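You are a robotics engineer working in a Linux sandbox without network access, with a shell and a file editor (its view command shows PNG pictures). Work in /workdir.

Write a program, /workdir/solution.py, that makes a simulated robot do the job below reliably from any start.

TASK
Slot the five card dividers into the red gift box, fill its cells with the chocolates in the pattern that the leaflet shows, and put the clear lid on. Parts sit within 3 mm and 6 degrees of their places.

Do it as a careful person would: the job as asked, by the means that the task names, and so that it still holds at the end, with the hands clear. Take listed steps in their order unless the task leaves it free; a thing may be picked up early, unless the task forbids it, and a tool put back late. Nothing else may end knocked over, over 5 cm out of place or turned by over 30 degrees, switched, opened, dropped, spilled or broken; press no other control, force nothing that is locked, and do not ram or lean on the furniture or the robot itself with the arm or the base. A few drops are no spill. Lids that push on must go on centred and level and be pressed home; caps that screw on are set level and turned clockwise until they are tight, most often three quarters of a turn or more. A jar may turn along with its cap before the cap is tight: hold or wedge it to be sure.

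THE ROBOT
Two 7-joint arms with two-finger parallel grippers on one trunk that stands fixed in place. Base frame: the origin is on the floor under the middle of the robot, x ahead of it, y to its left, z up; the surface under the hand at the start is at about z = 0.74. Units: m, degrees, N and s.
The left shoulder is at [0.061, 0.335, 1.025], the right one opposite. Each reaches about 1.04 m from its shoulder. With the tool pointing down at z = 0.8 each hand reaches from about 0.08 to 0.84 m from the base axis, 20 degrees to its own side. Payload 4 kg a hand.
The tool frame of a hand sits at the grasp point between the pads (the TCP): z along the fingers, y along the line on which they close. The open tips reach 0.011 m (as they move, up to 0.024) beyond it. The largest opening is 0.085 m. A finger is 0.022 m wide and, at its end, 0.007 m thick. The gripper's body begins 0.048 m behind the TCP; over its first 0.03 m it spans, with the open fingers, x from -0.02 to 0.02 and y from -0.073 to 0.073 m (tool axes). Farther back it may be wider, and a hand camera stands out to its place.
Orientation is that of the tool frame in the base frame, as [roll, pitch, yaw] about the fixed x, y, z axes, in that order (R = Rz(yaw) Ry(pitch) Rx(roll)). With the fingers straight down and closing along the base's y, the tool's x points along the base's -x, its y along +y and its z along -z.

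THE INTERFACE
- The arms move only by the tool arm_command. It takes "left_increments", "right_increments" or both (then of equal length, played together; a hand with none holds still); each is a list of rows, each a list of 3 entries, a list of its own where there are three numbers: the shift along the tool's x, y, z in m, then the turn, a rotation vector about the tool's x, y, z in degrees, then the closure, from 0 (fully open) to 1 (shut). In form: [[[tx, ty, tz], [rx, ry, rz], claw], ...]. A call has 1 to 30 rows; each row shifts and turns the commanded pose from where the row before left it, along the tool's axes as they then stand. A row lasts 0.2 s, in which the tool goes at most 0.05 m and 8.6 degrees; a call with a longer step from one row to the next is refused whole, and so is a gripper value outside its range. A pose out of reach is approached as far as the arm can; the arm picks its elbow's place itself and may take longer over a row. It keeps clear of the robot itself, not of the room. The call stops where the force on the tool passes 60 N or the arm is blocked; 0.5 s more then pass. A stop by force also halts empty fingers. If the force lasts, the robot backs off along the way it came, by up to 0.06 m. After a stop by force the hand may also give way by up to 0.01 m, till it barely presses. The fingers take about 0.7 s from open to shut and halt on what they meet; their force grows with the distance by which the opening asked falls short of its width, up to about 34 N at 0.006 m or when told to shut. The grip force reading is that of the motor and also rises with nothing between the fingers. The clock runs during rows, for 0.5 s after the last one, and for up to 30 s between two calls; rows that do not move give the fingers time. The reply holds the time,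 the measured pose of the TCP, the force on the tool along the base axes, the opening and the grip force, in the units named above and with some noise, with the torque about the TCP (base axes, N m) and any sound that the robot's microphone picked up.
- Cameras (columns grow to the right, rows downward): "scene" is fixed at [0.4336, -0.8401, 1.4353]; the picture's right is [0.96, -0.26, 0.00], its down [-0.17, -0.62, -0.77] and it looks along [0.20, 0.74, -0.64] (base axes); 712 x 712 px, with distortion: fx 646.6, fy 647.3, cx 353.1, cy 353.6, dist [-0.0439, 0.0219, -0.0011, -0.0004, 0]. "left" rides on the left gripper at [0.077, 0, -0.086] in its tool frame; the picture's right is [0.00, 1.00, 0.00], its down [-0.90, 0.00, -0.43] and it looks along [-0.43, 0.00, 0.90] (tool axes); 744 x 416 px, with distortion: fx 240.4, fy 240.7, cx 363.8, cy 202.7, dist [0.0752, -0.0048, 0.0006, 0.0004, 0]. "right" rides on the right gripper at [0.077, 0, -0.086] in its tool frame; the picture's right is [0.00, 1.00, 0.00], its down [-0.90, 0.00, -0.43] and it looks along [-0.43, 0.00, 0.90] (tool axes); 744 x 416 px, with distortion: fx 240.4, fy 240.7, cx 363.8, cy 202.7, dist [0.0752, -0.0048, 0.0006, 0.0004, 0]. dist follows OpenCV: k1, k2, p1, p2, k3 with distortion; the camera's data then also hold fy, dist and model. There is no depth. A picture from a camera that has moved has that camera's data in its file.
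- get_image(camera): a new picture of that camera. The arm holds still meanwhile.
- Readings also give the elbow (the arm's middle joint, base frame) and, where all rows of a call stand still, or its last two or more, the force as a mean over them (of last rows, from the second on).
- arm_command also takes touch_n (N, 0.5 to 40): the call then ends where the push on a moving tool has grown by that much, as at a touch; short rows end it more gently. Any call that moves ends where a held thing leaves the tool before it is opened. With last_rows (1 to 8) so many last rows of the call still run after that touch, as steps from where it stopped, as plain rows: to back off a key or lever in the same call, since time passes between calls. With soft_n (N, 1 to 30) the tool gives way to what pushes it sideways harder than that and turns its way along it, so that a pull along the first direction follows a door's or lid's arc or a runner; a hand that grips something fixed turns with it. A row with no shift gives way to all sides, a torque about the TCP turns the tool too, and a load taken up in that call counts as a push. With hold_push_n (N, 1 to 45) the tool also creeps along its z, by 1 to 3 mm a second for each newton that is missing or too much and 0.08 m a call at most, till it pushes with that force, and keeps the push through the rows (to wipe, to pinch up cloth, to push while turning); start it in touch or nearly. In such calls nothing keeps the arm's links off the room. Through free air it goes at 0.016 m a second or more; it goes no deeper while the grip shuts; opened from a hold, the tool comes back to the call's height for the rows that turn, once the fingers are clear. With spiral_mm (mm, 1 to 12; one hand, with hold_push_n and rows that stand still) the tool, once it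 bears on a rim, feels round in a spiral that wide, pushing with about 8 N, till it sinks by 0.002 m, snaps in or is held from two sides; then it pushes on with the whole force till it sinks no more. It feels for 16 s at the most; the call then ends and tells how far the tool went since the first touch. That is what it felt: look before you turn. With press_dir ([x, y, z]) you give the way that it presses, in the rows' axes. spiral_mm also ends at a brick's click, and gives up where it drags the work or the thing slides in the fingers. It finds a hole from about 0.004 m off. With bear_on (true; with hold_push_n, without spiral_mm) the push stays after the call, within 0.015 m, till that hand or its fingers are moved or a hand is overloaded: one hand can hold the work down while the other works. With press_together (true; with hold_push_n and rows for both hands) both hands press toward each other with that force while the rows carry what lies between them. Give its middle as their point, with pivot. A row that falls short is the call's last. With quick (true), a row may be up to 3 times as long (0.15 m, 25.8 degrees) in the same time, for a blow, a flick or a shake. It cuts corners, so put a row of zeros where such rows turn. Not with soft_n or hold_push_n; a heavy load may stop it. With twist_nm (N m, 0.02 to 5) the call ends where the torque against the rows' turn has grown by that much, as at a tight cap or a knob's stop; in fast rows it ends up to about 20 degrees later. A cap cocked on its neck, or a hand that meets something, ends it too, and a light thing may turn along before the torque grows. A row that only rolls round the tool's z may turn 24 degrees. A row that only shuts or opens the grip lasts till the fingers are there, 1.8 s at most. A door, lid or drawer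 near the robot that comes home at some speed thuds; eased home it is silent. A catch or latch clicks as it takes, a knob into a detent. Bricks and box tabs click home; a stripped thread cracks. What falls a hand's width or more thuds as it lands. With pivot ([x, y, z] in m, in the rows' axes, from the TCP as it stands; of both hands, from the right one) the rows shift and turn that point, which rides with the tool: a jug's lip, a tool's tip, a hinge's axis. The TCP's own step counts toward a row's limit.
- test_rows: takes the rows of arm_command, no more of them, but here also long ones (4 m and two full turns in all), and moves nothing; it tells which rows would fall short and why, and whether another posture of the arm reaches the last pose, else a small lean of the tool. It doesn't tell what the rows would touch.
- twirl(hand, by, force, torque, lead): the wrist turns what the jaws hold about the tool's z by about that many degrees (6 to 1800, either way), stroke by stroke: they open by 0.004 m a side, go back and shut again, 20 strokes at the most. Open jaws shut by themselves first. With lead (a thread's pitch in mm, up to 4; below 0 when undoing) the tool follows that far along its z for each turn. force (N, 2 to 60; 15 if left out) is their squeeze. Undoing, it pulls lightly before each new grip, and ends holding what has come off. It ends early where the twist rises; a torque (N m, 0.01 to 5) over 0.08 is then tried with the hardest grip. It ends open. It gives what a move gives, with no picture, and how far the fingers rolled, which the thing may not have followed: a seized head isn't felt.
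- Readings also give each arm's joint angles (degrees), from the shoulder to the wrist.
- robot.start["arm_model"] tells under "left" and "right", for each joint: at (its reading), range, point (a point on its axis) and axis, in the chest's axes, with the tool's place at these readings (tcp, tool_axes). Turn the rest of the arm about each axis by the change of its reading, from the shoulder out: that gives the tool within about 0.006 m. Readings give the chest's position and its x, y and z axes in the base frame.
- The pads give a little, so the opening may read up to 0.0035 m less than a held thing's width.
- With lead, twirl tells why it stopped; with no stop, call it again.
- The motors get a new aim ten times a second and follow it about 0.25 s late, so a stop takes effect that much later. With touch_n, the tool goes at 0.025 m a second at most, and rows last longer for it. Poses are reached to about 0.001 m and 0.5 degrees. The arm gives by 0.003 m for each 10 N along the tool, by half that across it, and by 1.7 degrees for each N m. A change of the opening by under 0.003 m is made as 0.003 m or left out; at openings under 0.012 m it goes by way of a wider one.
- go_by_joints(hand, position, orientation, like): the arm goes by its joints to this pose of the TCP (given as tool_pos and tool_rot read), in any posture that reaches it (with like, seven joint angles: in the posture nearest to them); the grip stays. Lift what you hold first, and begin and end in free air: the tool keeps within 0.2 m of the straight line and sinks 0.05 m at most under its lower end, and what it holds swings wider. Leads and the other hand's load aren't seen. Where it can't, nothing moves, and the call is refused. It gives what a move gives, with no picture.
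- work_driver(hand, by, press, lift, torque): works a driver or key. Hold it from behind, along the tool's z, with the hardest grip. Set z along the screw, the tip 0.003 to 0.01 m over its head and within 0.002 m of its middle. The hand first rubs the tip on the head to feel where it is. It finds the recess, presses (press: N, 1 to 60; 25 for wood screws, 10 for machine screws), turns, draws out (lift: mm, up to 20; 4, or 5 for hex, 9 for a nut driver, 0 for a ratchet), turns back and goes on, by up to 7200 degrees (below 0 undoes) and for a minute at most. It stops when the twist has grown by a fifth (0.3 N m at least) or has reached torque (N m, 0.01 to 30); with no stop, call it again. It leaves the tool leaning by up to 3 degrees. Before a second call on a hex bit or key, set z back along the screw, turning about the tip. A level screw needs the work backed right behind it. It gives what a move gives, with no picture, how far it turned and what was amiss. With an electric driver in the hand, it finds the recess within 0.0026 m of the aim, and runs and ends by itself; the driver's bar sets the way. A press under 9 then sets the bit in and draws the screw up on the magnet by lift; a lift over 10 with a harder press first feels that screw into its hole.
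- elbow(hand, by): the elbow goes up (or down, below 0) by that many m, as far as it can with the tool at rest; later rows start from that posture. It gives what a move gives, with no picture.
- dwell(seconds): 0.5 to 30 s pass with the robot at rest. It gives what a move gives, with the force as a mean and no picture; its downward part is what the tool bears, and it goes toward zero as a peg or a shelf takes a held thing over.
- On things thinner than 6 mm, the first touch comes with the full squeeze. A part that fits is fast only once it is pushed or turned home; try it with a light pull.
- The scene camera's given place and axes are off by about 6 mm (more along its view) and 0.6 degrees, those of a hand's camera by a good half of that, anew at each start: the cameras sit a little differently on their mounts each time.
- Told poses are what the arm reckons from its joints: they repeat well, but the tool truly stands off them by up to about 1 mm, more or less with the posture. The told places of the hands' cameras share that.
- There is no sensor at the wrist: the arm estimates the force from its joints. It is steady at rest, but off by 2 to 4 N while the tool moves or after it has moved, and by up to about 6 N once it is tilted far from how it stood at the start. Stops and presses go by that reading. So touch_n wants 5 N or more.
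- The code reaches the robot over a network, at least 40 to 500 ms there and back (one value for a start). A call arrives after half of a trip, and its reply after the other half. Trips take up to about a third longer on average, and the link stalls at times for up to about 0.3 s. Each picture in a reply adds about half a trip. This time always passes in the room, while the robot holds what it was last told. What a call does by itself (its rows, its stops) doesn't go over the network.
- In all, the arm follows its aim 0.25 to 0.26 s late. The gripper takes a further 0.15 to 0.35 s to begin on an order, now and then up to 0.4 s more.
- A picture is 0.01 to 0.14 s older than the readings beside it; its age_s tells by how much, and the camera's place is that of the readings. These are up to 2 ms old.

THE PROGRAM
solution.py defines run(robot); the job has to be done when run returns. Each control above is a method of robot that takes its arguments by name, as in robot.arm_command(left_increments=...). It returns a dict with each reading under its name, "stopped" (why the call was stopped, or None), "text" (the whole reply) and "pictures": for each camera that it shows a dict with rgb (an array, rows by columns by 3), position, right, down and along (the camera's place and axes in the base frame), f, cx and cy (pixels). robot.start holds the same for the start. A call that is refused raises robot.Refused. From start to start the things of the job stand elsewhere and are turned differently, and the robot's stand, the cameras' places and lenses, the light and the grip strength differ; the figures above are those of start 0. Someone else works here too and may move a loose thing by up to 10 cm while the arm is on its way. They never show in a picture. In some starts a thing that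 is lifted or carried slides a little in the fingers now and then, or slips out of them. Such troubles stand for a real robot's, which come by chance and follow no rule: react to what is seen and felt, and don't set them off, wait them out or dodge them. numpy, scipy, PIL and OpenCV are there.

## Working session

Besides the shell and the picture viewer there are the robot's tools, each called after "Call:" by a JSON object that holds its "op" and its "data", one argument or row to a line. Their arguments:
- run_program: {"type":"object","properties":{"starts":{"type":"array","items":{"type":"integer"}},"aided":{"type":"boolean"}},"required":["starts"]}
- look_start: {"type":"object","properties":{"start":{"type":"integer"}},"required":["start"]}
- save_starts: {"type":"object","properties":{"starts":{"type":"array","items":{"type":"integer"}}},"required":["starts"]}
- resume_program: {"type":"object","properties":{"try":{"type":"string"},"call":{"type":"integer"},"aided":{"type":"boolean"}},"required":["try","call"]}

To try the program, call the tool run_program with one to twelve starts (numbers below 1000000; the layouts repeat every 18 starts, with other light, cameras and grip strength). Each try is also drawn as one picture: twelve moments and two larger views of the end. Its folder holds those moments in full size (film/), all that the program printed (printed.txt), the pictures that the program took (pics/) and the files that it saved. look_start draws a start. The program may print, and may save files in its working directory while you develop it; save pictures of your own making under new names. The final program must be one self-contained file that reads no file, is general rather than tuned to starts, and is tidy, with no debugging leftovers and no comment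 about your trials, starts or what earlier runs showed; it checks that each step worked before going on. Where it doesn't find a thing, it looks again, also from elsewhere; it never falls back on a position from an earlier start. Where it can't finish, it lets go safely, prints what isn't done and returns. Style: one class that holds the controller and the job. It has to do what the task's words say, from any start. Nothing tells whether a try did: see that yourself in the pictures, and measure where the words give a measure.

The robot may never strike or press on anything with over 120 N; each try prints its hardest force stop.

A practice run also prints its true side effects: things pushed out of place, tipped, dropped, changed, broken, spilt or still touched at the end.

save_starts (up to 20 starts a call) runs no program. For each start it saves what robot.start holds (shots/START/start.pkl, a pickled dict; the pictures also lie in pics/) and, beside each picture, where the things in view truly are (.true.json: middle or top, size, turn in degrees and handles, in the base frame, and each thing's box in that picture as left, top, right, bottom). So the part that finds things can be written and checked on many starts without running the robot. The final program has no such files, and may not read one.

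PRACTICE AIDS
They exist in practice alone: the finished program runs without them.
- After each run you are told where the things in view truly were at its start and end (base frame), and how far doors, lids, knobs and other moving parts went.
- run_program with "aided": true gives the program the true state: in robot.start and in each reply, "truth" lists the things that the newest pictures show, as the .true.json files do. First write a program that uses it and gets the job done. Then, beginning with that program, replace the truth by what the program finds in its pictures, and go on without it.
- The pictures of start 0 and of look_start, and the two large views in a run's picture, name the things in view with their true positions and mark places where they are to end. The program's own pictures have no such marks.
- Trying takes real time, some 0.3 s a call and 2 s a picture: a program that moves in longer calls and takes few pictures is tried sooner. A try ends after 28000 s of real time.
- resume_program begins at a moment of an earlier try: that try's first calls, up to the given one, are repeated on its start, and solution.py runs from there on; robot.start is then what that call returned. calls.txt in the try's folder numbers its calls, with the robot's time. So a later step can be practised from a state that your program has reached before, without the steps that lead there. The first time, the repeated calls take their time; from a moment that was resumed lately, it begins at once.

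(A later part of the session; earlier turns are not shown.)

```bash
cd /workdir && cat src/d_choc.py src/e_bars.py
```

```text
# ---------------------------------------------------------------- chocolates

def dome(radius, shoulder, top, squareness=2.0):
    """A profile of (radius, height) pairs in mm: an upright side, rounded off from the shoulder on."""
    t = np.linspace(0, np.pi / 2, 7)
    rounded = np.clip([np.cos(t), np.sin(t)], 0, 1) ** (2 / squareness)
    return [(radius, 0), *zip(radius * rounded[0], shoulder + (top - shoulder) * rounded[1])]


def lathe(profile):
    """The points of a turned profile, about the middle of a chocolate."""
    return np.array([heading(a) * r + UP * h for r, h in profile for a in range(0, 360, 15)]) / 1e3 - UP * MIDDLE


MIDDLE, RADIUS = 0.0115, 0.0137
PROFILE = {'dark': dome(13.7, 12, 23.5), 'gold': dome(13.1, 13, 23, 2.6),
           'pink': [(13.6, 0), (13.6, 18.5), (12, 20.3)], 'white': [(13, 8.5)] + dome(13.3, 11, 24.2)[1:]}
BODY = {kind: lathe(profile) for kind, profile in PROFILE.items()}
BERRY = lathe([(4.2, 20.3), (3, 22)])
CUP = lathe([(11, 0), (13.4, 8.5)])
TRUST = {'dark': (0.4, 8, 4), 'pink': (1, 4, 3), 'white': (1, 4, 0), 'gold': (1, 4, 0)}
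LEAST_SCORE = {'dark': 0.35, 'pink': 0.75, 'white': 0.2, 'gold': 0.65}
LEAST_GAIN = {'dark': 0.075, 'pink': 0.06, 'white': 0.09, 'gold': 0.035}    # by which a lean must beat upright
PATCH_STEP = 0.0005
LEANS = np.array([heading(a) * np.sin(t) + UP * np.cos(t) for t in np.radians(np.arange(0, 181, 15))
                  for a in np.linspace(0, 360, max(1, int(24 * np.sin(t))), endpoint=False)])


def girth(kind, height):
    """A chocolate's radius at this height over its foot."""
    radii, heights = np.transpose(PROFILE[kind]) / 1e3
    return np.interp(height, heights, radii)


def rough_chocolates(views):
    """Everything in these pictures that may be a chocolate, the likeliest first."""
    span = np.arange(-13, 14) * PLAN_STEP
    away = np.hypot(*np.meshgrid(span, span))
    found = []
    for view, kind in product(views, BODY):
        plan, seen = plan_of([view], kind, TABLE + 0.017)
        core, ring = (cv2.filter2D(np.dstack([plan, seen]), -1, np.float32(share(mask)))
                      for mask in (away < 0.011, abs(away - 0.023) < 0.003))
        score = (core[..., 0] - 2 * ring[..., 0]) * (ring[..., 1] > 0.75) * (core[..., 1] > 0.95)
        peaks = (score > 0.35) & (score == cv2.dilate(score, np.ones((13, 13))))
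        for row, col in np.argwhere(peaks):
            weights = plan[max(row - 9, 0):row + 10, max(col - 9, 0):col + 10]
            places = PLAN[max(row - 9, 0):row + 10, max(col - 9, 0):col + 10]
            middle = np.append(np.tensordot(weights, places, 2) / weights.sum(), TABLE + 0.017)
            found.append(SimpleNamespace(kind=kind, middle=middle, score=score[row, col] * unit(view.eye - middle)[2]))
    kept = []
    for spot in sorted(found, key=lambda spot: -spot.score):
        if all(np.linalg.norm(spot.middle - other.middle) > 0.022 for other in kept):
            kept.append(spot)
    return kept


def disc(size):
    return cv2.getStructuringElement(cv2.MORPH_ELLIPSE, (size, size))


def filled(mask):
    """The convex hull of the mask's biggest piece."""
    pieces = cv2.findContours(np.uint8(mask), cv2.RETR_EXTERNAL, cv2.CHAIN_APPROX_SIMPLE)[0]
    hull = np.zeros(mask.shape, np.float32)
    return cv2.fillConvexPoly(hull, cv2.convexHull(max(pieces, key=cv2.contourArea)), 1) if pieces else hull


def chocolate_patch(view, kind, middle, reach):
    """A square-on close-up round a point: evidence for a chocolate's body, outline and topping."""
    sight = unit(middle - view.eye)
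    across = unit(np.cross(view.axes[:, 1], sight))
    axes = np.column_stack([across, np.cross(sight, across), sight])
    half = 40 + round(reach / PATCH_STEP)
    grid = np.dstack(np.meshgrid(*[np.arange(-half, half + 1) * PATCH_STEP] * 2))
    rgb, clear = colours_at(view, middle + grid @ axes[:, :2].T)
    topping = (likeness(rgb, 'berry') - 0.15) * (kind == 'pink')
    if kind == 'dark':
        lines = cv2.morphologyEx(rgb, cv2.MORPH_TOPHAT, disc(7)) @ [1, 0, -1]
        topping = ramp(lines, 6, max(16, 0.6 * lines.max()))
        rgb = cv2.morphologyEx(rgb, cv2.MORPH_OPEN, disc(9))
    body = likeness(rgb, kind)
    if kind == 'white':
        body = np.maximum(body, filled(body > 0.5) * ramp(rgb[..., 1], 120, 140))
    else:
        body = np.maximum(body, cv2.erode(filled(body > 0.5), disc(7)) * (kind != 'pink'))

    smooth = cv2.GaussianBlur(np.log(rgb + 25), (0, 0), 1.0)
    outward = unit(grid + 1e-9)
    slope = np.gradient(smooth, axis=1) * outward[..., :1] + np.gradient(smooth, axis=0) * outward[..., 1:]
    outline = np.maximum(slope.sum(-1), 0) if kind == 'dark' else np.linalg.norm(slope, axis=-1)
    outline /= np.maximum(cv2.dilate(outline, np.ones((7, 7))), 0.08)
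    evidence = np.dstack([2 * body - 1, outline - 0.4, topping]) * clear[..., None] * TRUST[kind]
    return np.float32(evidence), axes, np.linalg.norm(middle - view.eye)


def chocolate_stencil(kind, axis, axes, distance):
    """What that evidence should be for a chocolate whose top points along axis."""
    side = unit(np.cross(axis, [1.0, 0.013, 0.007]))
    turn = np.column_stack([side, np.cross(axis, side), axis]).T @ axes
    facing = -turn[2, 2]

    def drawn(part):
        q = part @ turn
        hull = cv2.convexHull(np.int32((q[:, :2] / (1 + q[:, 2:] / distance) / PATCH_STEP * 0.985 + 40) * 16))
        return cv2.fillConvexPoly(np.zeros((81, 81), np.float32), hull, 1, shift=4)

    body = drawn(BODY[kind])
    if kind == 'white' and facing < 0:
        body *= 1 - drawn(CUP)
    outline = np.hypot(*np.gradient(body))
    if kind == 'dark':
        x, y = np.meshgrid(*[np.arange(-40, 41) * PATCH_STEP / RADIUS] * 2)
        normal = np.dstack([x, y, -np.sqrt(np.maximum(1 - x * x - y * y, 0))])
        topping = body * (normal @ turn[2] - 0.6)
    else:
        topping = drawn(BERRY) * (facing > 0.05)
    return np.float32(np.dstack([body, outline, topping]) / (np.pi * (RADIUS / PATCH_STEP) ** 2))


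def match_chocolate(views, kind, middle, leans, shifts):
    """The best score and middle for each lean, among the shifts of the given middle."""
    reach = np.linalg.norm(shifts, axis=1).max() + PATCH_STEP
    scores = np.zeros((len(leans), len(shifts)))
    for view in views:
        evidence, axes, distance = chocolate_patch(view, kind, middle, reach)
        pixels = (shifts @ axes[:, :2] / PATCH_STEP + (len(evidence) - 81) / 2)[:, None]
        for row, axis in zip(scores, leans):
            answer = cv2.matchTemplate(evidence, chocolate_stencil(kind, axis, axes, distance), cv2.TM_CCORR)
            row += sample(answer, pixels)[:, 0] / len(views)
    return scores.max(1), middle + shifts[scores.argmax(1)]


def lattice(reach, step, axes=np.eye(3)):
    span = np.arange(-round(reach / step), round(reach / step) + 1) * step
    return np.array(list(product(span, repeat=len(axes)))) @ axes


def fit_chocolate(views, kind, middle):
    """The middle, axis and score of a chocolate that several pictures show near this point."""
    for reach, step in ((0.014, 0.001), (0.004, 0.0005)):
        middle = match_chocolate(views, kind, middle, [UP], lattice(reach, step))[1][0]
    scores, middles = match_chocolate(views, kind, middle, LEANS, lattice(0.005, 0.0005))
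    best = np.argmax(scores)
    leans = np.vstack([UP, unit(LEANS[best] + lattice(0.15, 0.15))])
    middle = middles[best]
    scores, middles = match_chocolate(views, kind, middle, leans, lattice(0.003, 0.00025))
    best = np.argmax(scores) if scores.max() > scores[0] + LEAST_GAIN[kind] else 0
    return SimpleNamespace(kind=kind, middle=middles[best], axis=leans[best], score=scores[best])


def find_truffle(view, middle):
    """A white truffle on the cream floor, by its dark rim: its middle and how distinct the rim is."""
    shifts = lattice(0.008, 0.0005, np.eye(3)[:2])
    rings = np.array([[heading(a) * r for a in range(0, 360, 10)] for r in (0.0115, 0.0133, 0.0141)])
    light = np.log(colours_at(view, middle + shifts[:, None, None] + rings)[0].sum(-1) + 10)
    fall = np.clip(light[:, 0] - light[:, 1:].min(1), -0.1, 0.35)
    weights = np.exp(60 * fall.mean(1))
    return middle + weights @ shifts / weights.sum(), np.percentile(fall[weights.argmax()], 30)


def cell_content(view, cell):
    """The chocolate that a picture from above shows in a cell, or None."""
    middle, found = cell + UP * MIDDLE, []
    for kind in ('dark', 'pink', 'gold'):
        (score,), (place,) = match_chocolate([view], kind, middle, [UP], lattice(0.009, 0.00025, np.eye(3)[:2]))
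        found.append((score - LEAST_SCORE[kind] * 0.8, kind, place, score))
    margin, kind, place, score = max(found, key=lambda f: f[0])
    if margin < 0:
        place, rim = find_truffle(view, middle)
        note('rim', rim)
        return SimpleNamespace(kind='white', middle=place, upright=True) if rim > 0.12 else None
    leaning = match_chocolate([view], kind, place, LEANS[LEANS[:, 2] < 0.8], lattice(0.003, 0.0005, np.eye(3)[:2]))[0]
    note('content', kind, score, leaning.max() - score)
    return SimpleNamespace(kind=kind, middle=place, upright=leaning.max() < score + 2 * LEAST_GAIN[kind])
# ---------------------------------------------------------------- dividers and the lid's ribbon

# A bar's top and seat are the heights of its top where it lies ready and where it belongs;
# the fingertips go to bite below its top, opened to the first of its jaws.
CARD = dict(colour='yellow', hue=(0, 1, -1), width=0.002, depth=0.016,
            top=0.024, seat=0.020, bite=0.007, jaws=(0.014, 0.002), stand_off=0.06, press=5)
LONG = SimpleNamespace(name='long divider', length=0.158, notches=(-0.04, 0, 0.04), notches_up=True, **CARD)
SHORT = SimpleNamespace(name='short divider', length=0.118, notches=(-0.02, 0.02), notches_up=False, **CARD)
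RIBBON = SimpleNamespace(name='lid', length=0.131, colour='pink', hue=(1, -1, 0), width=0.0105, depth=0.0,
                         top=0.031, seat=0.035, bite=-0.002, jaws=(0.055, 0.032), stand_off=0.08, press=15)
SLOTS = [(LONG, (0, y, 0)) for y in (0.02, -0.02)] + [(SHORT, (x, 0, 90)) for x in (0, 0.04, -0.04)]
LID_SIZE = np.array([0.0655, 0.0855])


def rough_bars(views, bar):
    """The poses of the long, narrow patches of this bar's colour and length, the likeliest first."""
    found = []
    for view in views:
        plan = plan_of([view], bar.colour, TABLE + bar.top - bar.depth / 3)[0]
        patches = cv2.morphologyEx(np.uint8(plan > 0.4), cv2.MORPH_CLOSE, np.ones((4, 4)))
        _, labels, stats, _ = cv2.connectedComponentsWithStats(patches)
        for label in 1 + np.flatnonzero(stats[1:, cv2.CC_STAT_AREA] > 50):
            places = PLAN[labels == label]
            axes = np.linalg.svd(places - places.mean(0), full_matrices=False)[2]
            spread = places @ axes.T
            length, width = np.ptp(spread, axis=0)
            if abs(length - bar.length) < 0.018 and width < 0.02 + 3 * bar.width:
                middle = [(spread[:, 0].min() + spread[:, 0].max()) / 2, spread[:, 1].mean()] @ axes
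                pose = np.array([*middle, TABLE + bar.top, yaw_of(axes[0])])
                found.append((unit(pose[:3] - view.eye)[2] + 10 * abs(length - bar.length), *pose))
    return [np.array(pose) for _, *pose in sorted(found)]


def trace_bar(view, bar, pose, reach):
    """The pose and excess length of the bar whose top is level with this pose and within reach of it."""
    step = 0.0004
    along = np.arange(-bar.length / 2 - 0.03, bar.length / 2 + 0.03, step)
    for reach in (reach, 0.002, 0.002):
        across = lattice(reach + bar.width / 2 + 0.001, step, np.eye(1))[:, 0]
        grid = np.dstack([*np.meshgrid(along, across), np.zeros((len(across), len(along)))])
        rgb, clear = colours_at(view, in_box(pose, grid))
        strip = rgb @ PURPLE * (-1 if bar.colour == 'yellow' else 1)
        strip = cv2.blur(strip - np.maximum(strip[:2].mean(0), strip[-2:].mean(0)), (3, 1))
        peak, in_sight = strip.max(0), clear.min(0) > 0.9
        used = (peak > max(12, np.percentile([0, *peak[in_sight]], 80) / 2.5)) & in_sight
        if used.sum() * step < 0.2 * bar.length:
            return None
        weights = np.maximum(strip - peak / 2, 0)[:, used]
        middles = across @ weights / weights.sum(0)
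        offset, slope = least_squares(lambda x: x[0] + x[1] * along[used] - middles, [np.median(middles), 0],
                                      loss='cauchy', f_scale=0.0005).x
        pose = np.append(in_box(pose, [0, offset, 0]), pose[3] + np.degrees(slope))

    core = abs(across) < bar.width / 2
    lit = strip[core].mean(0) > np.median(peak[used]) / 3
    lit = np.flatnonzero(cv2.morphologyEx(np.uint8(lit), cv2.MORPH_OPEN, np.ones(15)))
    if len(lit) == 0:
        return None
    rise = np.gradient(gaussian_filter1d(np.log(rgb[core].mean(0) + 20) @ bar.hue, 1.0))
    ends, free = np.zeros(2), np.zeros(2, bool)
    for side, (end, out) in enumerate(((lit[0], -1), (lit[-1], 1))):
        near = np.clip(end + out * np.arange(-16, 6), 0, len(along) - 1)
        fall = np.maximum(-out * rise[near], 0) + 1e-9
        fall = np.maximum(fall - 0.6 * fall.max(), 0) * (abs(near - near[fall.argmax()]) < 5)
        ends[side], free[side] = np.average(along[near], weights=fall), clear[len(across) // 2, near[-1]] > 0.9
    eye = (view.eye - pose[:3]) @ turned(pose[3])
    if not free.any():
        return None
    ends += 0.6 * np.clip(ends - eye[0], [0, -1], [1, 0]) * bar.depth / eye[2]    # an end that shows its face
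    weights = free / np.hypot(ends - eye[0], eye[2]) ** 3
    middle = np.average(ends + [bar.length / 2, -bar.length / 2], weights=weights)
    return SimpleNamespace(pose=np.append(in_box(pose, [middle, 0, 0]), pose[3]), whole=free.all(),
                           excess=np.ptp(ends) - bar.length)


def rough_fallen(views, bar):
    """Yields the poses of the patches that look like this divider lying flat, the likeliest first."""
    def stencil(along, across):
        beside, in_line = along < bar.length / 2 - 0.004, across < 0.006
        return (share(beside & in_line) - share(beside & (abs(across - 0.014) < 0.003)) / 2
                - share(in_line & (abs(along - bar.length / 2 - 0.012) < 0.004)) / 2)
    plan = plan_of(views, bar.colour, TABLE + 0.01)[0]
    for _ in range(4):
        (x, y, yaw), score = best_match(plan, stencil)
        if score < 0.3:
            return
        pose = np.array([x, y, TABLE + 0.01, yaw])
        yield pose
        plan[beyond(pose, [bar.length / 2, 0.01], PLAN) < 0] = 0


def crossing(views, points):
    """Where the views' rays through their points come closest."""
    rays = [unit(point - view.eye) for view, point in zip(views, points)]
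    squares = [np.eye(3) - np.outer(ray, ray) for ray in rays]
    return np.linalg.solve(sum(squares), sum(square @ point for square, point in zip(squares, points)))


def fit_fallen(views, bar, pose):
    """A divider that lies flat, from two pictures: its middle, its line and the way to its top edge."""
    flat = SimpleNamespace(**{**vars(bar), 'width': bar.depth, 'depth': 0.0})
    for reach in (0.008, 0.004):
        traces = [trace_bar(view, flat, pose, reach) for view in views]
        if not all(traces):
            return None
        ends = [crossing(views, [in_box(seen.pose, [s, 0, 0]) for seen in traces]) for s in (-0.05, 0.05)]
        along = unit(ends[1] - ends[0])
        pose = np.append(np.mean(ends, axis=0), yaw_of(along))
    if min(abs(seen.excess) for seen in traces) > 0.018 or not -0.006 < pose[2] - TABLE < 0.045:
        return None
    side, dips = heading(pose[3] + 90), []
    stretches = pose[:3] + np.add.outer(bar.notches, np.arange(-16, 17) * 0.0004)[..., None] * along
    for edge in (side, -side):
        colours = np.concatenate([colours_at(view, stretches + 0.005 * edge)[0] for view in views])
        dips.append(np.median(np.ptp(colours @ PURPLE, axis=1)))
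    return SimpleNamespace(middle=pose[:3], along=along, top=side if (dips[0] > dips[1]) == bar.notches_up else -side, dips=dips)
```

```bash
cd /workdir && cat src/f_leaflet.py src/g_plan.py && sed -n 1,260p src/h_job.py
```

```text
# ---------------------------------------------------------------- the leaflet

PRINT_TINTS = {'dark': (0.12, -0.08, -0.39), 'pink': (0.42, 0.05, -0.25),
               'white': (0.05, -0.16, 0.0), 'gold': (0.16, -0.55, -0.07)}
SHEET_LEAN = 0.55    # how far the sheet falls back for its height


def framed_drawings(view):
    """The four corners of each drawing of a box, clockwise, the lower edge first."""
    ink = cv2.morphologyEx(np.uint8(view.rgb[..., 1] < 135), cv2.MORPH_OPEN, disc(2))
    for piece in cv2.findContours(ink, cv2.RETR_LIST, cv2.CHAIN_APPROX_NONE)[0]:
        area = cv2.contourArea(piece, oriented=True)
        if not 900 < -area < 2e4:
            continue
        corners = np.float32(cv2.approxPolyN(cv2.convexHull(piece), 4).reshape(-1, 2))
        if len(corners) == 4 and -area > 0.88 * cv2.contourArea(corners):
            corners = corners if cv2.contourArea(corners, oriented=True) > 0 else corners[::-1]
            sides = on_level(view, (corners + np.roll(corners, -1, 0)) / 2, TABLE)
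            yield np.roll(corners, -np.argmin(sides[:, 0]), 0)


def drawn_pattern(view, corners):
    """The kind drawn in each cell, and how clear the least clear of them is."""
    outline = np.float32([(-1, 1), (1, 1), (1, -1), (-1, -1)] * BOX_FLANGE)
    points = CELLS[:, None, :2] + lattice(0.006, 0.002, np.eye(2))
    pixels = cv2.perspectiveTransform(points, cv2.getPerspectiveTransform(outline, corners))
    r, g, b = np.median(sample(view.rgb, pixels), axis=1).T + 3
    tints = np.column_stack([np.log(r / g), np.log(b / g), np.log(g / np.sort(g)[-2]) / 2])
    misses = np.linalg.norm(tints[:, None] - list(PRINT_TINTS.values()), axis=-1)
    best, second = np.sort(misses)[:, :2].T
    return [list(PRINT_TINTS)[i] for i in misses.argmin(1)], np.min(second - best) * (best.max() < 0.22)


def sheet_foot(view, corners):
    """The line on which the sheet stands, as a pose whose y leads behind it, and its half length."""
    flat = on_level(view, corners, TABLE)
    back = yaw_of(flat[2] + flat[3] - flat[0] - flat[1])
    along, behind = np.arange(-200, 201) * 0.002, np.arange(-50, 5) * 0.002
    grid = np.dstack([*np.meshgrid(along, behind), np.zeros((len(behind), len(along)))])
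    found = []
    for yaw in back - 90 + np.arange(-50, 51):
        foot = np.append(flat[:2].mean(0), yaw)
        rgb = colours_at(view, in_box(foot, grid))[0]
        step = likeness(rgb[3:], 'pale') * likeness(rgb[:-3], 'wood')
        scores = step[:, abs(along) < 0.12].sum(1) * np.roll(step, 1, 0)[:, abs(along) < 0.12].sum(1)
        found.append((scores.max(), foot, behind[scores.argmax() + 1], step[scores.argmax()]))
    _, foot, edge, seen = max(found, key=lambda f: f[0])
    first, last = np.percentile(along[seen >= seen.max() / 2], (1, 99))
    return np.append(in_box(foot, [(first + last) / 2, edge, 0]), foot[3]), (last - first) / 2


def read_leaflet(view):
    """The pattern and the sheet's foot, or None if this picture shows no filled box clearly."""
    readings = [(*drawn_pattern(view, corners), corners) for corners in framed_drawings(view)]
    readings = [r for r in readings if r[1] > 0.07 and all(0 < r[0].count(kind) <= 6 for kind in PRINT_TINTS)]
    if not readings:
        return None
    pattern, _, corners = max(readings, key=lambda r: r[1])
    foot, half = sheet_foot(view, corners)
    return SimpleNamespace(pattern=pattern, foot=foot, half=half)


def behind_sheet(leaflet, point):
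    along, behind, _ = (point - leaflet.foot[:3]) @ turned(leaflet.foot[3])
    return behind > 0.008 and abs(along) < leaflet.half + behind / 2
# ---------------------------------------------------------------- what a hand can do
# A hand's pose is (x, y, z, yaw, tilt) of its tool point.

def hand_pose(tips, yaw, tilt, opening):
    """The pose that puts the middle between the fingertips at this point."""
    return np.array([*(tips - tip_reach(opening) * tool_axes(yaw, tilt)[:, 2]), yaw, tilt])


def raised(pose, z):
    return np.array([*pose[:2], max(pose[2], z), *pose[3:]])


def backed(pose, by):
    """The pose, drawn back along its fingers."""
    return pose - [*(by * tool_axes(*pose[3:])[:, 2]), 0, 0]


def arm_line(hand, pose):
    """From the shoulder to the wrist."""
    return pose[:3] - HAND * tool_axes(*pose[3:])[:, 2] - SHOULDER[hand]


def reachable(hand, pose, stretch=0.0):
    """The pose, with its yaw wound the way the wrist gets there; None if the arm cannot take it."""
    line = arm_line(hand, pose)
    span = np.linalg.norm(line)
    roll = wrap(pose[3] - yaw_of(line) - 180)
    if not 0.34 < span < 0.716 + stretch or not -150 < -roll * SIDE[hand] < 165 or abs(roll) + abs(pose[4]) > 200:
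        return None
    along = (UPPER_ARM ** 2 - FOREARM ** 2 + span ** 2) / (2 * span)
    elbow = unit(line) * along + unit(UP - line * line[2] / span ** 2) * np.sqrt(UPPER_ARM ** 2 - along ** 2)
    if unit(line - elbow) @ tool_axes(*pose[3:])[:, 2] < np.cos(np.radians(100)):
        return None
    return np.array([*pose[:3], yaw_of(line) + 180 * SIDE[hand] + roll, pose[4]])


def within_reach(hand, pose):
    """The pose, drawn toward the shoulder or pushed from it as far as the arm needs."""
    line = arm_line(hand, pose)
    level = np.sqrt(np.clip(line @ line, 0.33 ** 2, 0.73 ** 2) - line[2] ** 2)
    return pose + [*(unit(line[:2]) * level - line[:2]), 0, 0, 0]


def way_rows(hand, start, axes, goal, claw, step):
    """The rows that lead a hand straight to the goal, from a pose at which its axes are these."""
    for count in range(1, 400):
        poses = [within_reach(hand, pose) for pose in np.linspace(start, goal, count + 1)[1:]]
        places = [start[:3]] + [pose[:3] for pose in poses]
        frames = np.array([axes] + [tool_axes(*pose[3:]) for pose in poses])
        shifts = np.einsum('nij,ni->nj', frames[:-1], np.diff(places, axis=0))
        turns = Rotation.from_matrix(frames[:-1].transpose(0, 2, 1) @ frames[1:]).as_rotvec(degrees=True)
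        if (np.linalg.norm(shifts, axis=1).max() < step and np.linalg.norm(turns, axis=1).max() < 8.4
                and abs(goal[3] - start[3]) < 9 * count):
            break
    return [[shift, turn, claw] for shift, turn in zip(shifts.tolist(), turns.tolist())]


def hand_shape(opening):
    """Points on the outside of a hand, in its own frame."""
    tip, gap = tip_reach(opening), opening / 2
    rings = [(0.011, (gap + 0.001, gap + 0.007), tip), (0.011, (gap + 0.011,), tip - 0.02),
             (0.012, (gap + 0.016,), tip - 0.038), (0.02, (0, 0.035, 0.07), -0.048),
             (0.04, (0, 0.04), -0.09), (0.045, (0, 0.04), -0.13), (0.045, (0, 0.04), -0.17)]
    points = [(sx * x, sy * y, z) for x, ys, z in rings for y in ys for sx in (-1, 0, 1) for sy in (-1, 1)]
    return np.array(points + list(product([0.1], (-0.025, 0, 0.025), (-0.078, -0.11))))


def room_plan(views, z, lid):
    """How far each place at height z is from anything that stands there (below zero inside it)."""
    points = np.dstack([PLAN, np.full(PLAN.shape[:2], z)])
    free = dark = 0
    for view in views:
        rgb, clear = colours_at(view, points)
        free = np.maximum(free, clear * (likeness(rgb, 'wood') + likeness(rgb, 'marble') * (z > TABLE + SLAB + 0.003)))
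        dark = np.maximum(dark, cv2.morphologyEx(np.float32(clear * likeness(rgb, 'dark')), cv2.MORPH_OPEN, disc(5)))
    free = cv2.medianBlur(np.uint8((free > 0.5) & (dark < 0.8)), 3)
    if lid is not None:
        free[beyond(lid, LID_SIZE, points) < 0] = 0
    return (cv2.distanceTransform(free, cv2.DIST_L2, 3) - cv2.distanceTransform(1 - free, cv2.DIST_L2, 3)) * PLAN_STEP


def room_at(room, points):
    return sample(room, ((points[..., :2] - PLAN[0, 0]) / PLAN_STEP).reshape(-1, 1, 2)).reshape(points.shape[:-1])


def crowding(room, leaflet, pose, shape, margin):
    """How far the low parts of a hand come inside the margin round other things, or any into the leaflet."""
    points = shape @ tool_axes(*pose[3:]).T + pose[:3]
    low = points[points[:, 2] < TABLE + CLUTTER]
    along, behind, height = ((points - leaflet.foot[:3]) @ turned(leaflet.foot[3])).T
    into_sheet = (behind - SHEET_LEAN * height + 0.008)[abs(along) < leaflet.half + 0.04]
    lack = np.maximum(margin - room_at(room, low), 0) if len(low) else np.zeros(1)
    return (lack.max() + lack.mean()) / 2 + 5 * into_sheet.max(initial=0)
# ---------------------------------------------------------------- the job

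HOVER = TABLE + 0.10
PARK = {'left': (0.28, 0.52, 1.02, 200, 0), 'right': (0.28, -0.52, 1.02, -200, 0)}
SURVEY = {'left': [(0.40, 0.15, 1.02, 10, 0), (0.55, 0.08, 1.02, 0, 0), (0.66, 0.28, 1.02, 20, 5)],
          'right': [(0.40, -0.18, 1.02, -10, 0), (0.55, -0.2, 1.02, -15, 0), (0.66, -0.2, 1.0, -15, 10)]}
READING = [(0.70, y, z, -20, 25) for y, z in ((-0.32, 0.95), (-0.45, 0.95), (-0.2, 0.95), (-0.32, 1.0))]
PINCH, WIDE = 0.026, 0.044    # the opening on a chocolate, and on the way down to it
SQUEEZE = 0.022    # the opening asked for: it holds every kind, and dents none
TIPS_UNDER_MIDDLE = {'dark': 0.003, 'pink': 0.004, 'white': 0.005, 'gold': 0.003}
PLAY = 0.003    # between each finger and a chocolate that they straddle
MEETING = (0.47, 0.0, 0.90)    # where one hand passes a divider to the other


class GiftBoxJob:
    """Drives one arm at a time through the job, and looks before and after every step."""

    def __init__(self, robot):
        self.robot = robot
        self.reading = robot.start
        self.hand = 'right'
        self.claw = {hand: 0.0 for hand in SIDE}
        self.mount = {}
        self.surveys = {}
        self.tried = []    # places that have been dealt with since the surveys were made
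        self.box = self.leaflet = None
        self.rest = None    # where the last divider or the lid was taken from
        self.pushes = [0] * len(CELLS)
        self.to_do = ['the dividers', 'the chocolates', 'the lid']

    # ------------------------------------------------------------ moving

    def command(self, rows, **options):
        """Plays the rows on the working hand; tells why they were stopped, if they were."""
        for first in range(0, len(rows), 30):
            self.reading = self.robot.arm_command(**{self.hand + '_increments': rows[first:first + 30]}, **options)
            if self.reading['stopped']:
                break
        return self.reading['stopped']

    def read(self, name):
        return np.array(self.reading[f'{self.hand}_{name}'])

    def axes(self):
        return Rotation.from_euler('xyz', self.read('tool_rot'), degrees=True).as_matrix()

    def pose(self):
        place, axes = self.read('tool_pos'), self.axes()
        roll = self.read('joint angles')[[4, 6]].sum()
        wound = yaw_of(place - SHOULDER[self.hand]) + SIDE[self.hand] * (180 - roll)
        yaw = wound + wrap(yaw_of(axes[:, 1]) - 90 - wound)
        return np.array([*place, yaw, np.degrees(np.arctan2(-axes[2, 0], -axes[2, 2]))])

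    def move(self, goal, step=0.045):
        """Goes straight to the goal, also when a slip of the held thing ends a call on the way."""
        for _ in range(3):
            stop = self.command(way_rows(self.hand, self.pose(), self.axes(), goal, self.claw[self.hand], step))
            if not stop:
                return
            if 'held thing' not in stop:
                raise RuntimeError('the arm met something on its way')

    def shift(self, by, step=0.045, **options):
        """Moves by this much in the base frame, without turning."""
        count = int(np.linalg.norm(by) / step) + 1
        row = [(np.array(by) @ self.axes() / count).tolist(), [0, 0, 0], self.claw[self.hand]]
        return self.command([row] * count, **options)

    def turn_to(self, axes):
        """Turns the hand on the spot, by the shortest way."""
        for _ in range(2):
            turn = Rotation.from_matrix(self.axes().T @ axes).as_rotvec(degrees=True)
            count = int(np.linalg.norm(turn) / 8) + 1
            self.command([[[0, 0, 0], (turn / count).tolist(), self.claw[self.hand]]] * count)

    def rise(self):
        for _ in range(3):
            if self.pose()[2] > HOVER - 0.012 or not self.shift(UP * (HOVER - self.pose()[2]), step=0.02):
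                return

    def unflip(self):
        """Brings a wrist that a steep lean has flipped over back to its usual posture."""
        self.rise()
        self.move(np.array([0.45, 0.05 * SIDE[self.hand], 1.0, self.pose()[3], 0]))
        with suppress(self.robot.Refused):
            self.reading = self.robot.go_by_joints(hand=self.hand, position=[0.45, 0.25 * SIDE[self.hand], 1.0],
                                                   orientation=[180, 0, 0], like=[0, 35, 0, 90, 0, 55, 0])

    def travel(self, goal):
        """Goes to the goal by way of a height at which nothing is in the way."""
        if self.read('joint angles')[5] < 0 and abs(goal[4]) < 25 and self.pose()[2] > HOVER - 0.015:
            self.unflip()
        if np.linalg.norm((goal - self.pose())[:2]) > 0.012 or np.abs(goal - self.pose())[3:].max() > 12:
            self.rise()
            self.move(raised(goal, HOVER))
            if goal[2] >= HOVER:
                return
        self.move(goal)

    def reach_over(self, pose, height):
        """Goes to this height over a pose, as exactly as may be; false if the arm does not get there."""
        goal = raised(pose, pose[2] + height)
        for _ in range(4):
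            miss = abs(goal - self.pose())
            if miss[:2].max() < 0.00055 and miss[2] < 0.003 and miss[3:].max() < 0.35:
                return True
            self.travel(goal)
        miss = abs(goal - self.pose())
        return miss[:3].max() < 0.004 and miss[3:].max() < 3

    def lower(self, z, force=6, step=0.004):
        """Goes down to z; true if a touch stops the hand first."""
        return bool(self.shift(UP * (z - self.pose()[2]), step=step, touch_n=force))

    def jaws(self, opening):
        claw = float(np.clip(1 - opening / FULL_OPENING, 0, 1))
        if claw != self.claw[self.hand]:
            self.claw[self.hand] = claw
            self.command([[[0, 0, 0], [0, 0, 0], claw]])

    def holds(self, width):
        squeezing = self.read('opening') > FULL_OPENING * (1 - self.claw[self.hand]) + 0.001
        return squeezing and max(width - 0.006, width / 2) < self.read('opening') < width + 0.008

    def park(self):
        self.travel(np.array(PARK[self.hand], float))

    def use(self, hand):
        """Makes this the working hand, with the other out of its way and its camera calibrated."""
        if hand != self.hand:
            self.park()
            self.hand = hand
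        if hand not in self.mount:
            self.calibrate()

    # ------------------------------------------------------------ looking

    def look(self, pose=None):
        if pose is not None:
            self.travel(np.array(pose, float))
        picture = self.robot.get_image(camera=self.hand)['pictures'][self.hand]
        return make_view(picture, self.read('tool_pos'), self.axes(), self.read('opening'),
                         self.mount.get(self.hand, np.zeros(6)))

    def survey(self, offset=0.0):
        """Takes new pictures of the working hand's side of the table."""
        self.surveys[self.hand] = [self.look(np.add(pose, [offset, offset, 0, 0, 0])) for pose in SURVEY[self.hand]]
        self.tried = [place for place in self.tried if place[1] * SIDE[self.hand] < -0.1]
        return self.surveys[self.hand]

    def overview(self):
        return [view for views in self.surveys.values() for view in views]

    def search(self, spot, side, hint):
        """Yields the hint, then what spot(views) finds; surveys anew, from elsewhere, when that runs out."""
        if hint is not None:
            yield hint
        for hand, offset in ((None, 0), (side, 0.02), (OTHER[side], 0.02), (side, -0.05)):
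            if hand:
                self.use(hand)
                self.jaws(FULL_OPENING)
                self.survey(offset)
            for place in spot(self.overview()):
                known = any(np.linalg.norm(place[:2] - old[:2]) < 0.016 for old in self.tried)
                if not (known or self.leaflet and behind_sheet(self.leaflet, place[:3])):
                    self.tried.append(place[:3])
                    yield place

    def calibrate(self):
        """Finds the box, and from three views of it how the working hand's camera sits on its mount."""
        for offset in (0.0, 0.03, -0.05, 0.0):
            box = rough_box(self.survey(offset))
            box = self.box if box is None else box
            if box is None:
                continue
            bearing = yaw_of(box[:3] - SHOULDER[self.hand])
            yaws = bearing + SIDE[self.hand] * np.array([30, 105, 180])
            views = [self.look([*(box[:3] + 0.03 * heading(yaw) + 0.11 * UP), yaw, 0]) for yaw in yaws]
            box, mount = fit_mount(views, box)
            if box is not None:
                self.mount[self.hand] = mount
                self.keep_box(box)
                for view in self.surveys[self.hand]:
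                    set_mount(view, mount)
                return
        raise RuntimeError('the box was not found')

    def keep_box(self, box):
        if self.box is not None:
            box[3] = self.box[3] + wrap(box[3] - self.box[3], 180)
        self.box = box

    def see_box(self, view):
        """Brings the box's pose up to date; false if it took more than this picture to find it."""
        for reaches in ((12, 6, 3, 2), (3, 2)):
            box = fit_box(view, self.box, reaches)
            if box is not None:
                self.keep_box(box)
                return True
        for offset in (None, 0.0, 0.04):
            box = rough_box([view] if offset is None else self.survey(offset))
            if box is not None:
                view = self.look(np.array([*box[:2], HOVER, *self.view_of(box[:3])[3:]]))
                box = fit_box(view, box, (20, 12, 6, 3, 2))
            if box is not None:
                self.keep_box(box)
                return False
        raise RuntimeError('the box was lost from sight')

    def approach(self, pose):
        """Stops just above a pose over the box; gives it trued to the box as seen from there, or None."""
        before = self.box
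        self.travel(raised(pose, pose[2] + 0.025))
        if not self.see_box(self.look()):
            return None
        error = in_box(self.box, (pose[:3] - before[:3]) @ turned(before[3])) - pose[:3]
        pose = pose + [*error[:2], 0, 0, 0]
        return pose if np.linalg.norm(error) < 0.008 and self.reach_over(pose, 0.025) else None

    def stance(self, point, hand=None):
        """The most upright way to put the fingertips at a point, turning the hand as little as may be."""
        hand = hand or self.hand
        now = self.pose()[3] if hand == self.hand else PARK[hand][3]
        for tilt in sorted(range(-35, 26, 5), key=abs):
            poses = [reachable(hand, hand_pose(point, now + turn, tilt, PINCH)) for turn in range(0, 360, 15)]
            if poses := [pose for pose in poses if pose is not None]:
                return min(poses, key=lambda pose: abs(pose[3] - now))
        return None

    def view_of(self, point):
        """A pose that has the camera about straight over a point."""
        pose = self.stance(point)
        yaw, tilt = self.pose()[3:] if pose is None else pose[3:]
        camera = tool_axes(yaw, tilt) @ [0.077, 0, -0.086]
        return np.array([*(point - camera * np.clip(1 + tilt / 30, 0, 1))[:2], HOVER, yaw, tilt])

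    def read_pattern(self):
        self.use('right')
        self.jaws(FULL_OPENING)
        readings = [read_leaflet(view) for view in self.surveys['right']]
        for pose in READING:
            self.leaflet = read_leaflet(self.look(pose))
            if self.leaflet and any(other and other.pattern == self.leaflet.pattern for other in readings):
                return
            readings.append(self.leaflet)
        raise RuntimeError('the leaflet could not be read')

    # ------------------------------------------------------------ dividers and lid

    def slot_pose(self, bar, slot):
        x, y, yaw = slot
        return np.append(in_box(self.box, [x, y, bar.seat]), self.box[3] + yaw)

    def bar_grip(self, bar, pose, slot, hands=tuple(SIDE)):
        """The hand and pose that can take a bar from where it stands to its slot with the least lean."""
        goal, grips = self.slot_pose(bar, slot), []
        for hand, tilt, turn in product(hands, range(-36, 31, 3), range(0, 360, 15 if bar is RIBBON else 180)):
            down = UP * (bar.bite - corner_drop(tilt) * (1 if bar is RIBBON else 0.6))
            pick = reachable(hand, hand_pose(pose[:3] - down, pose[3] + turn, tilt, bar.jaws[1]))
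            if pick is None:
```

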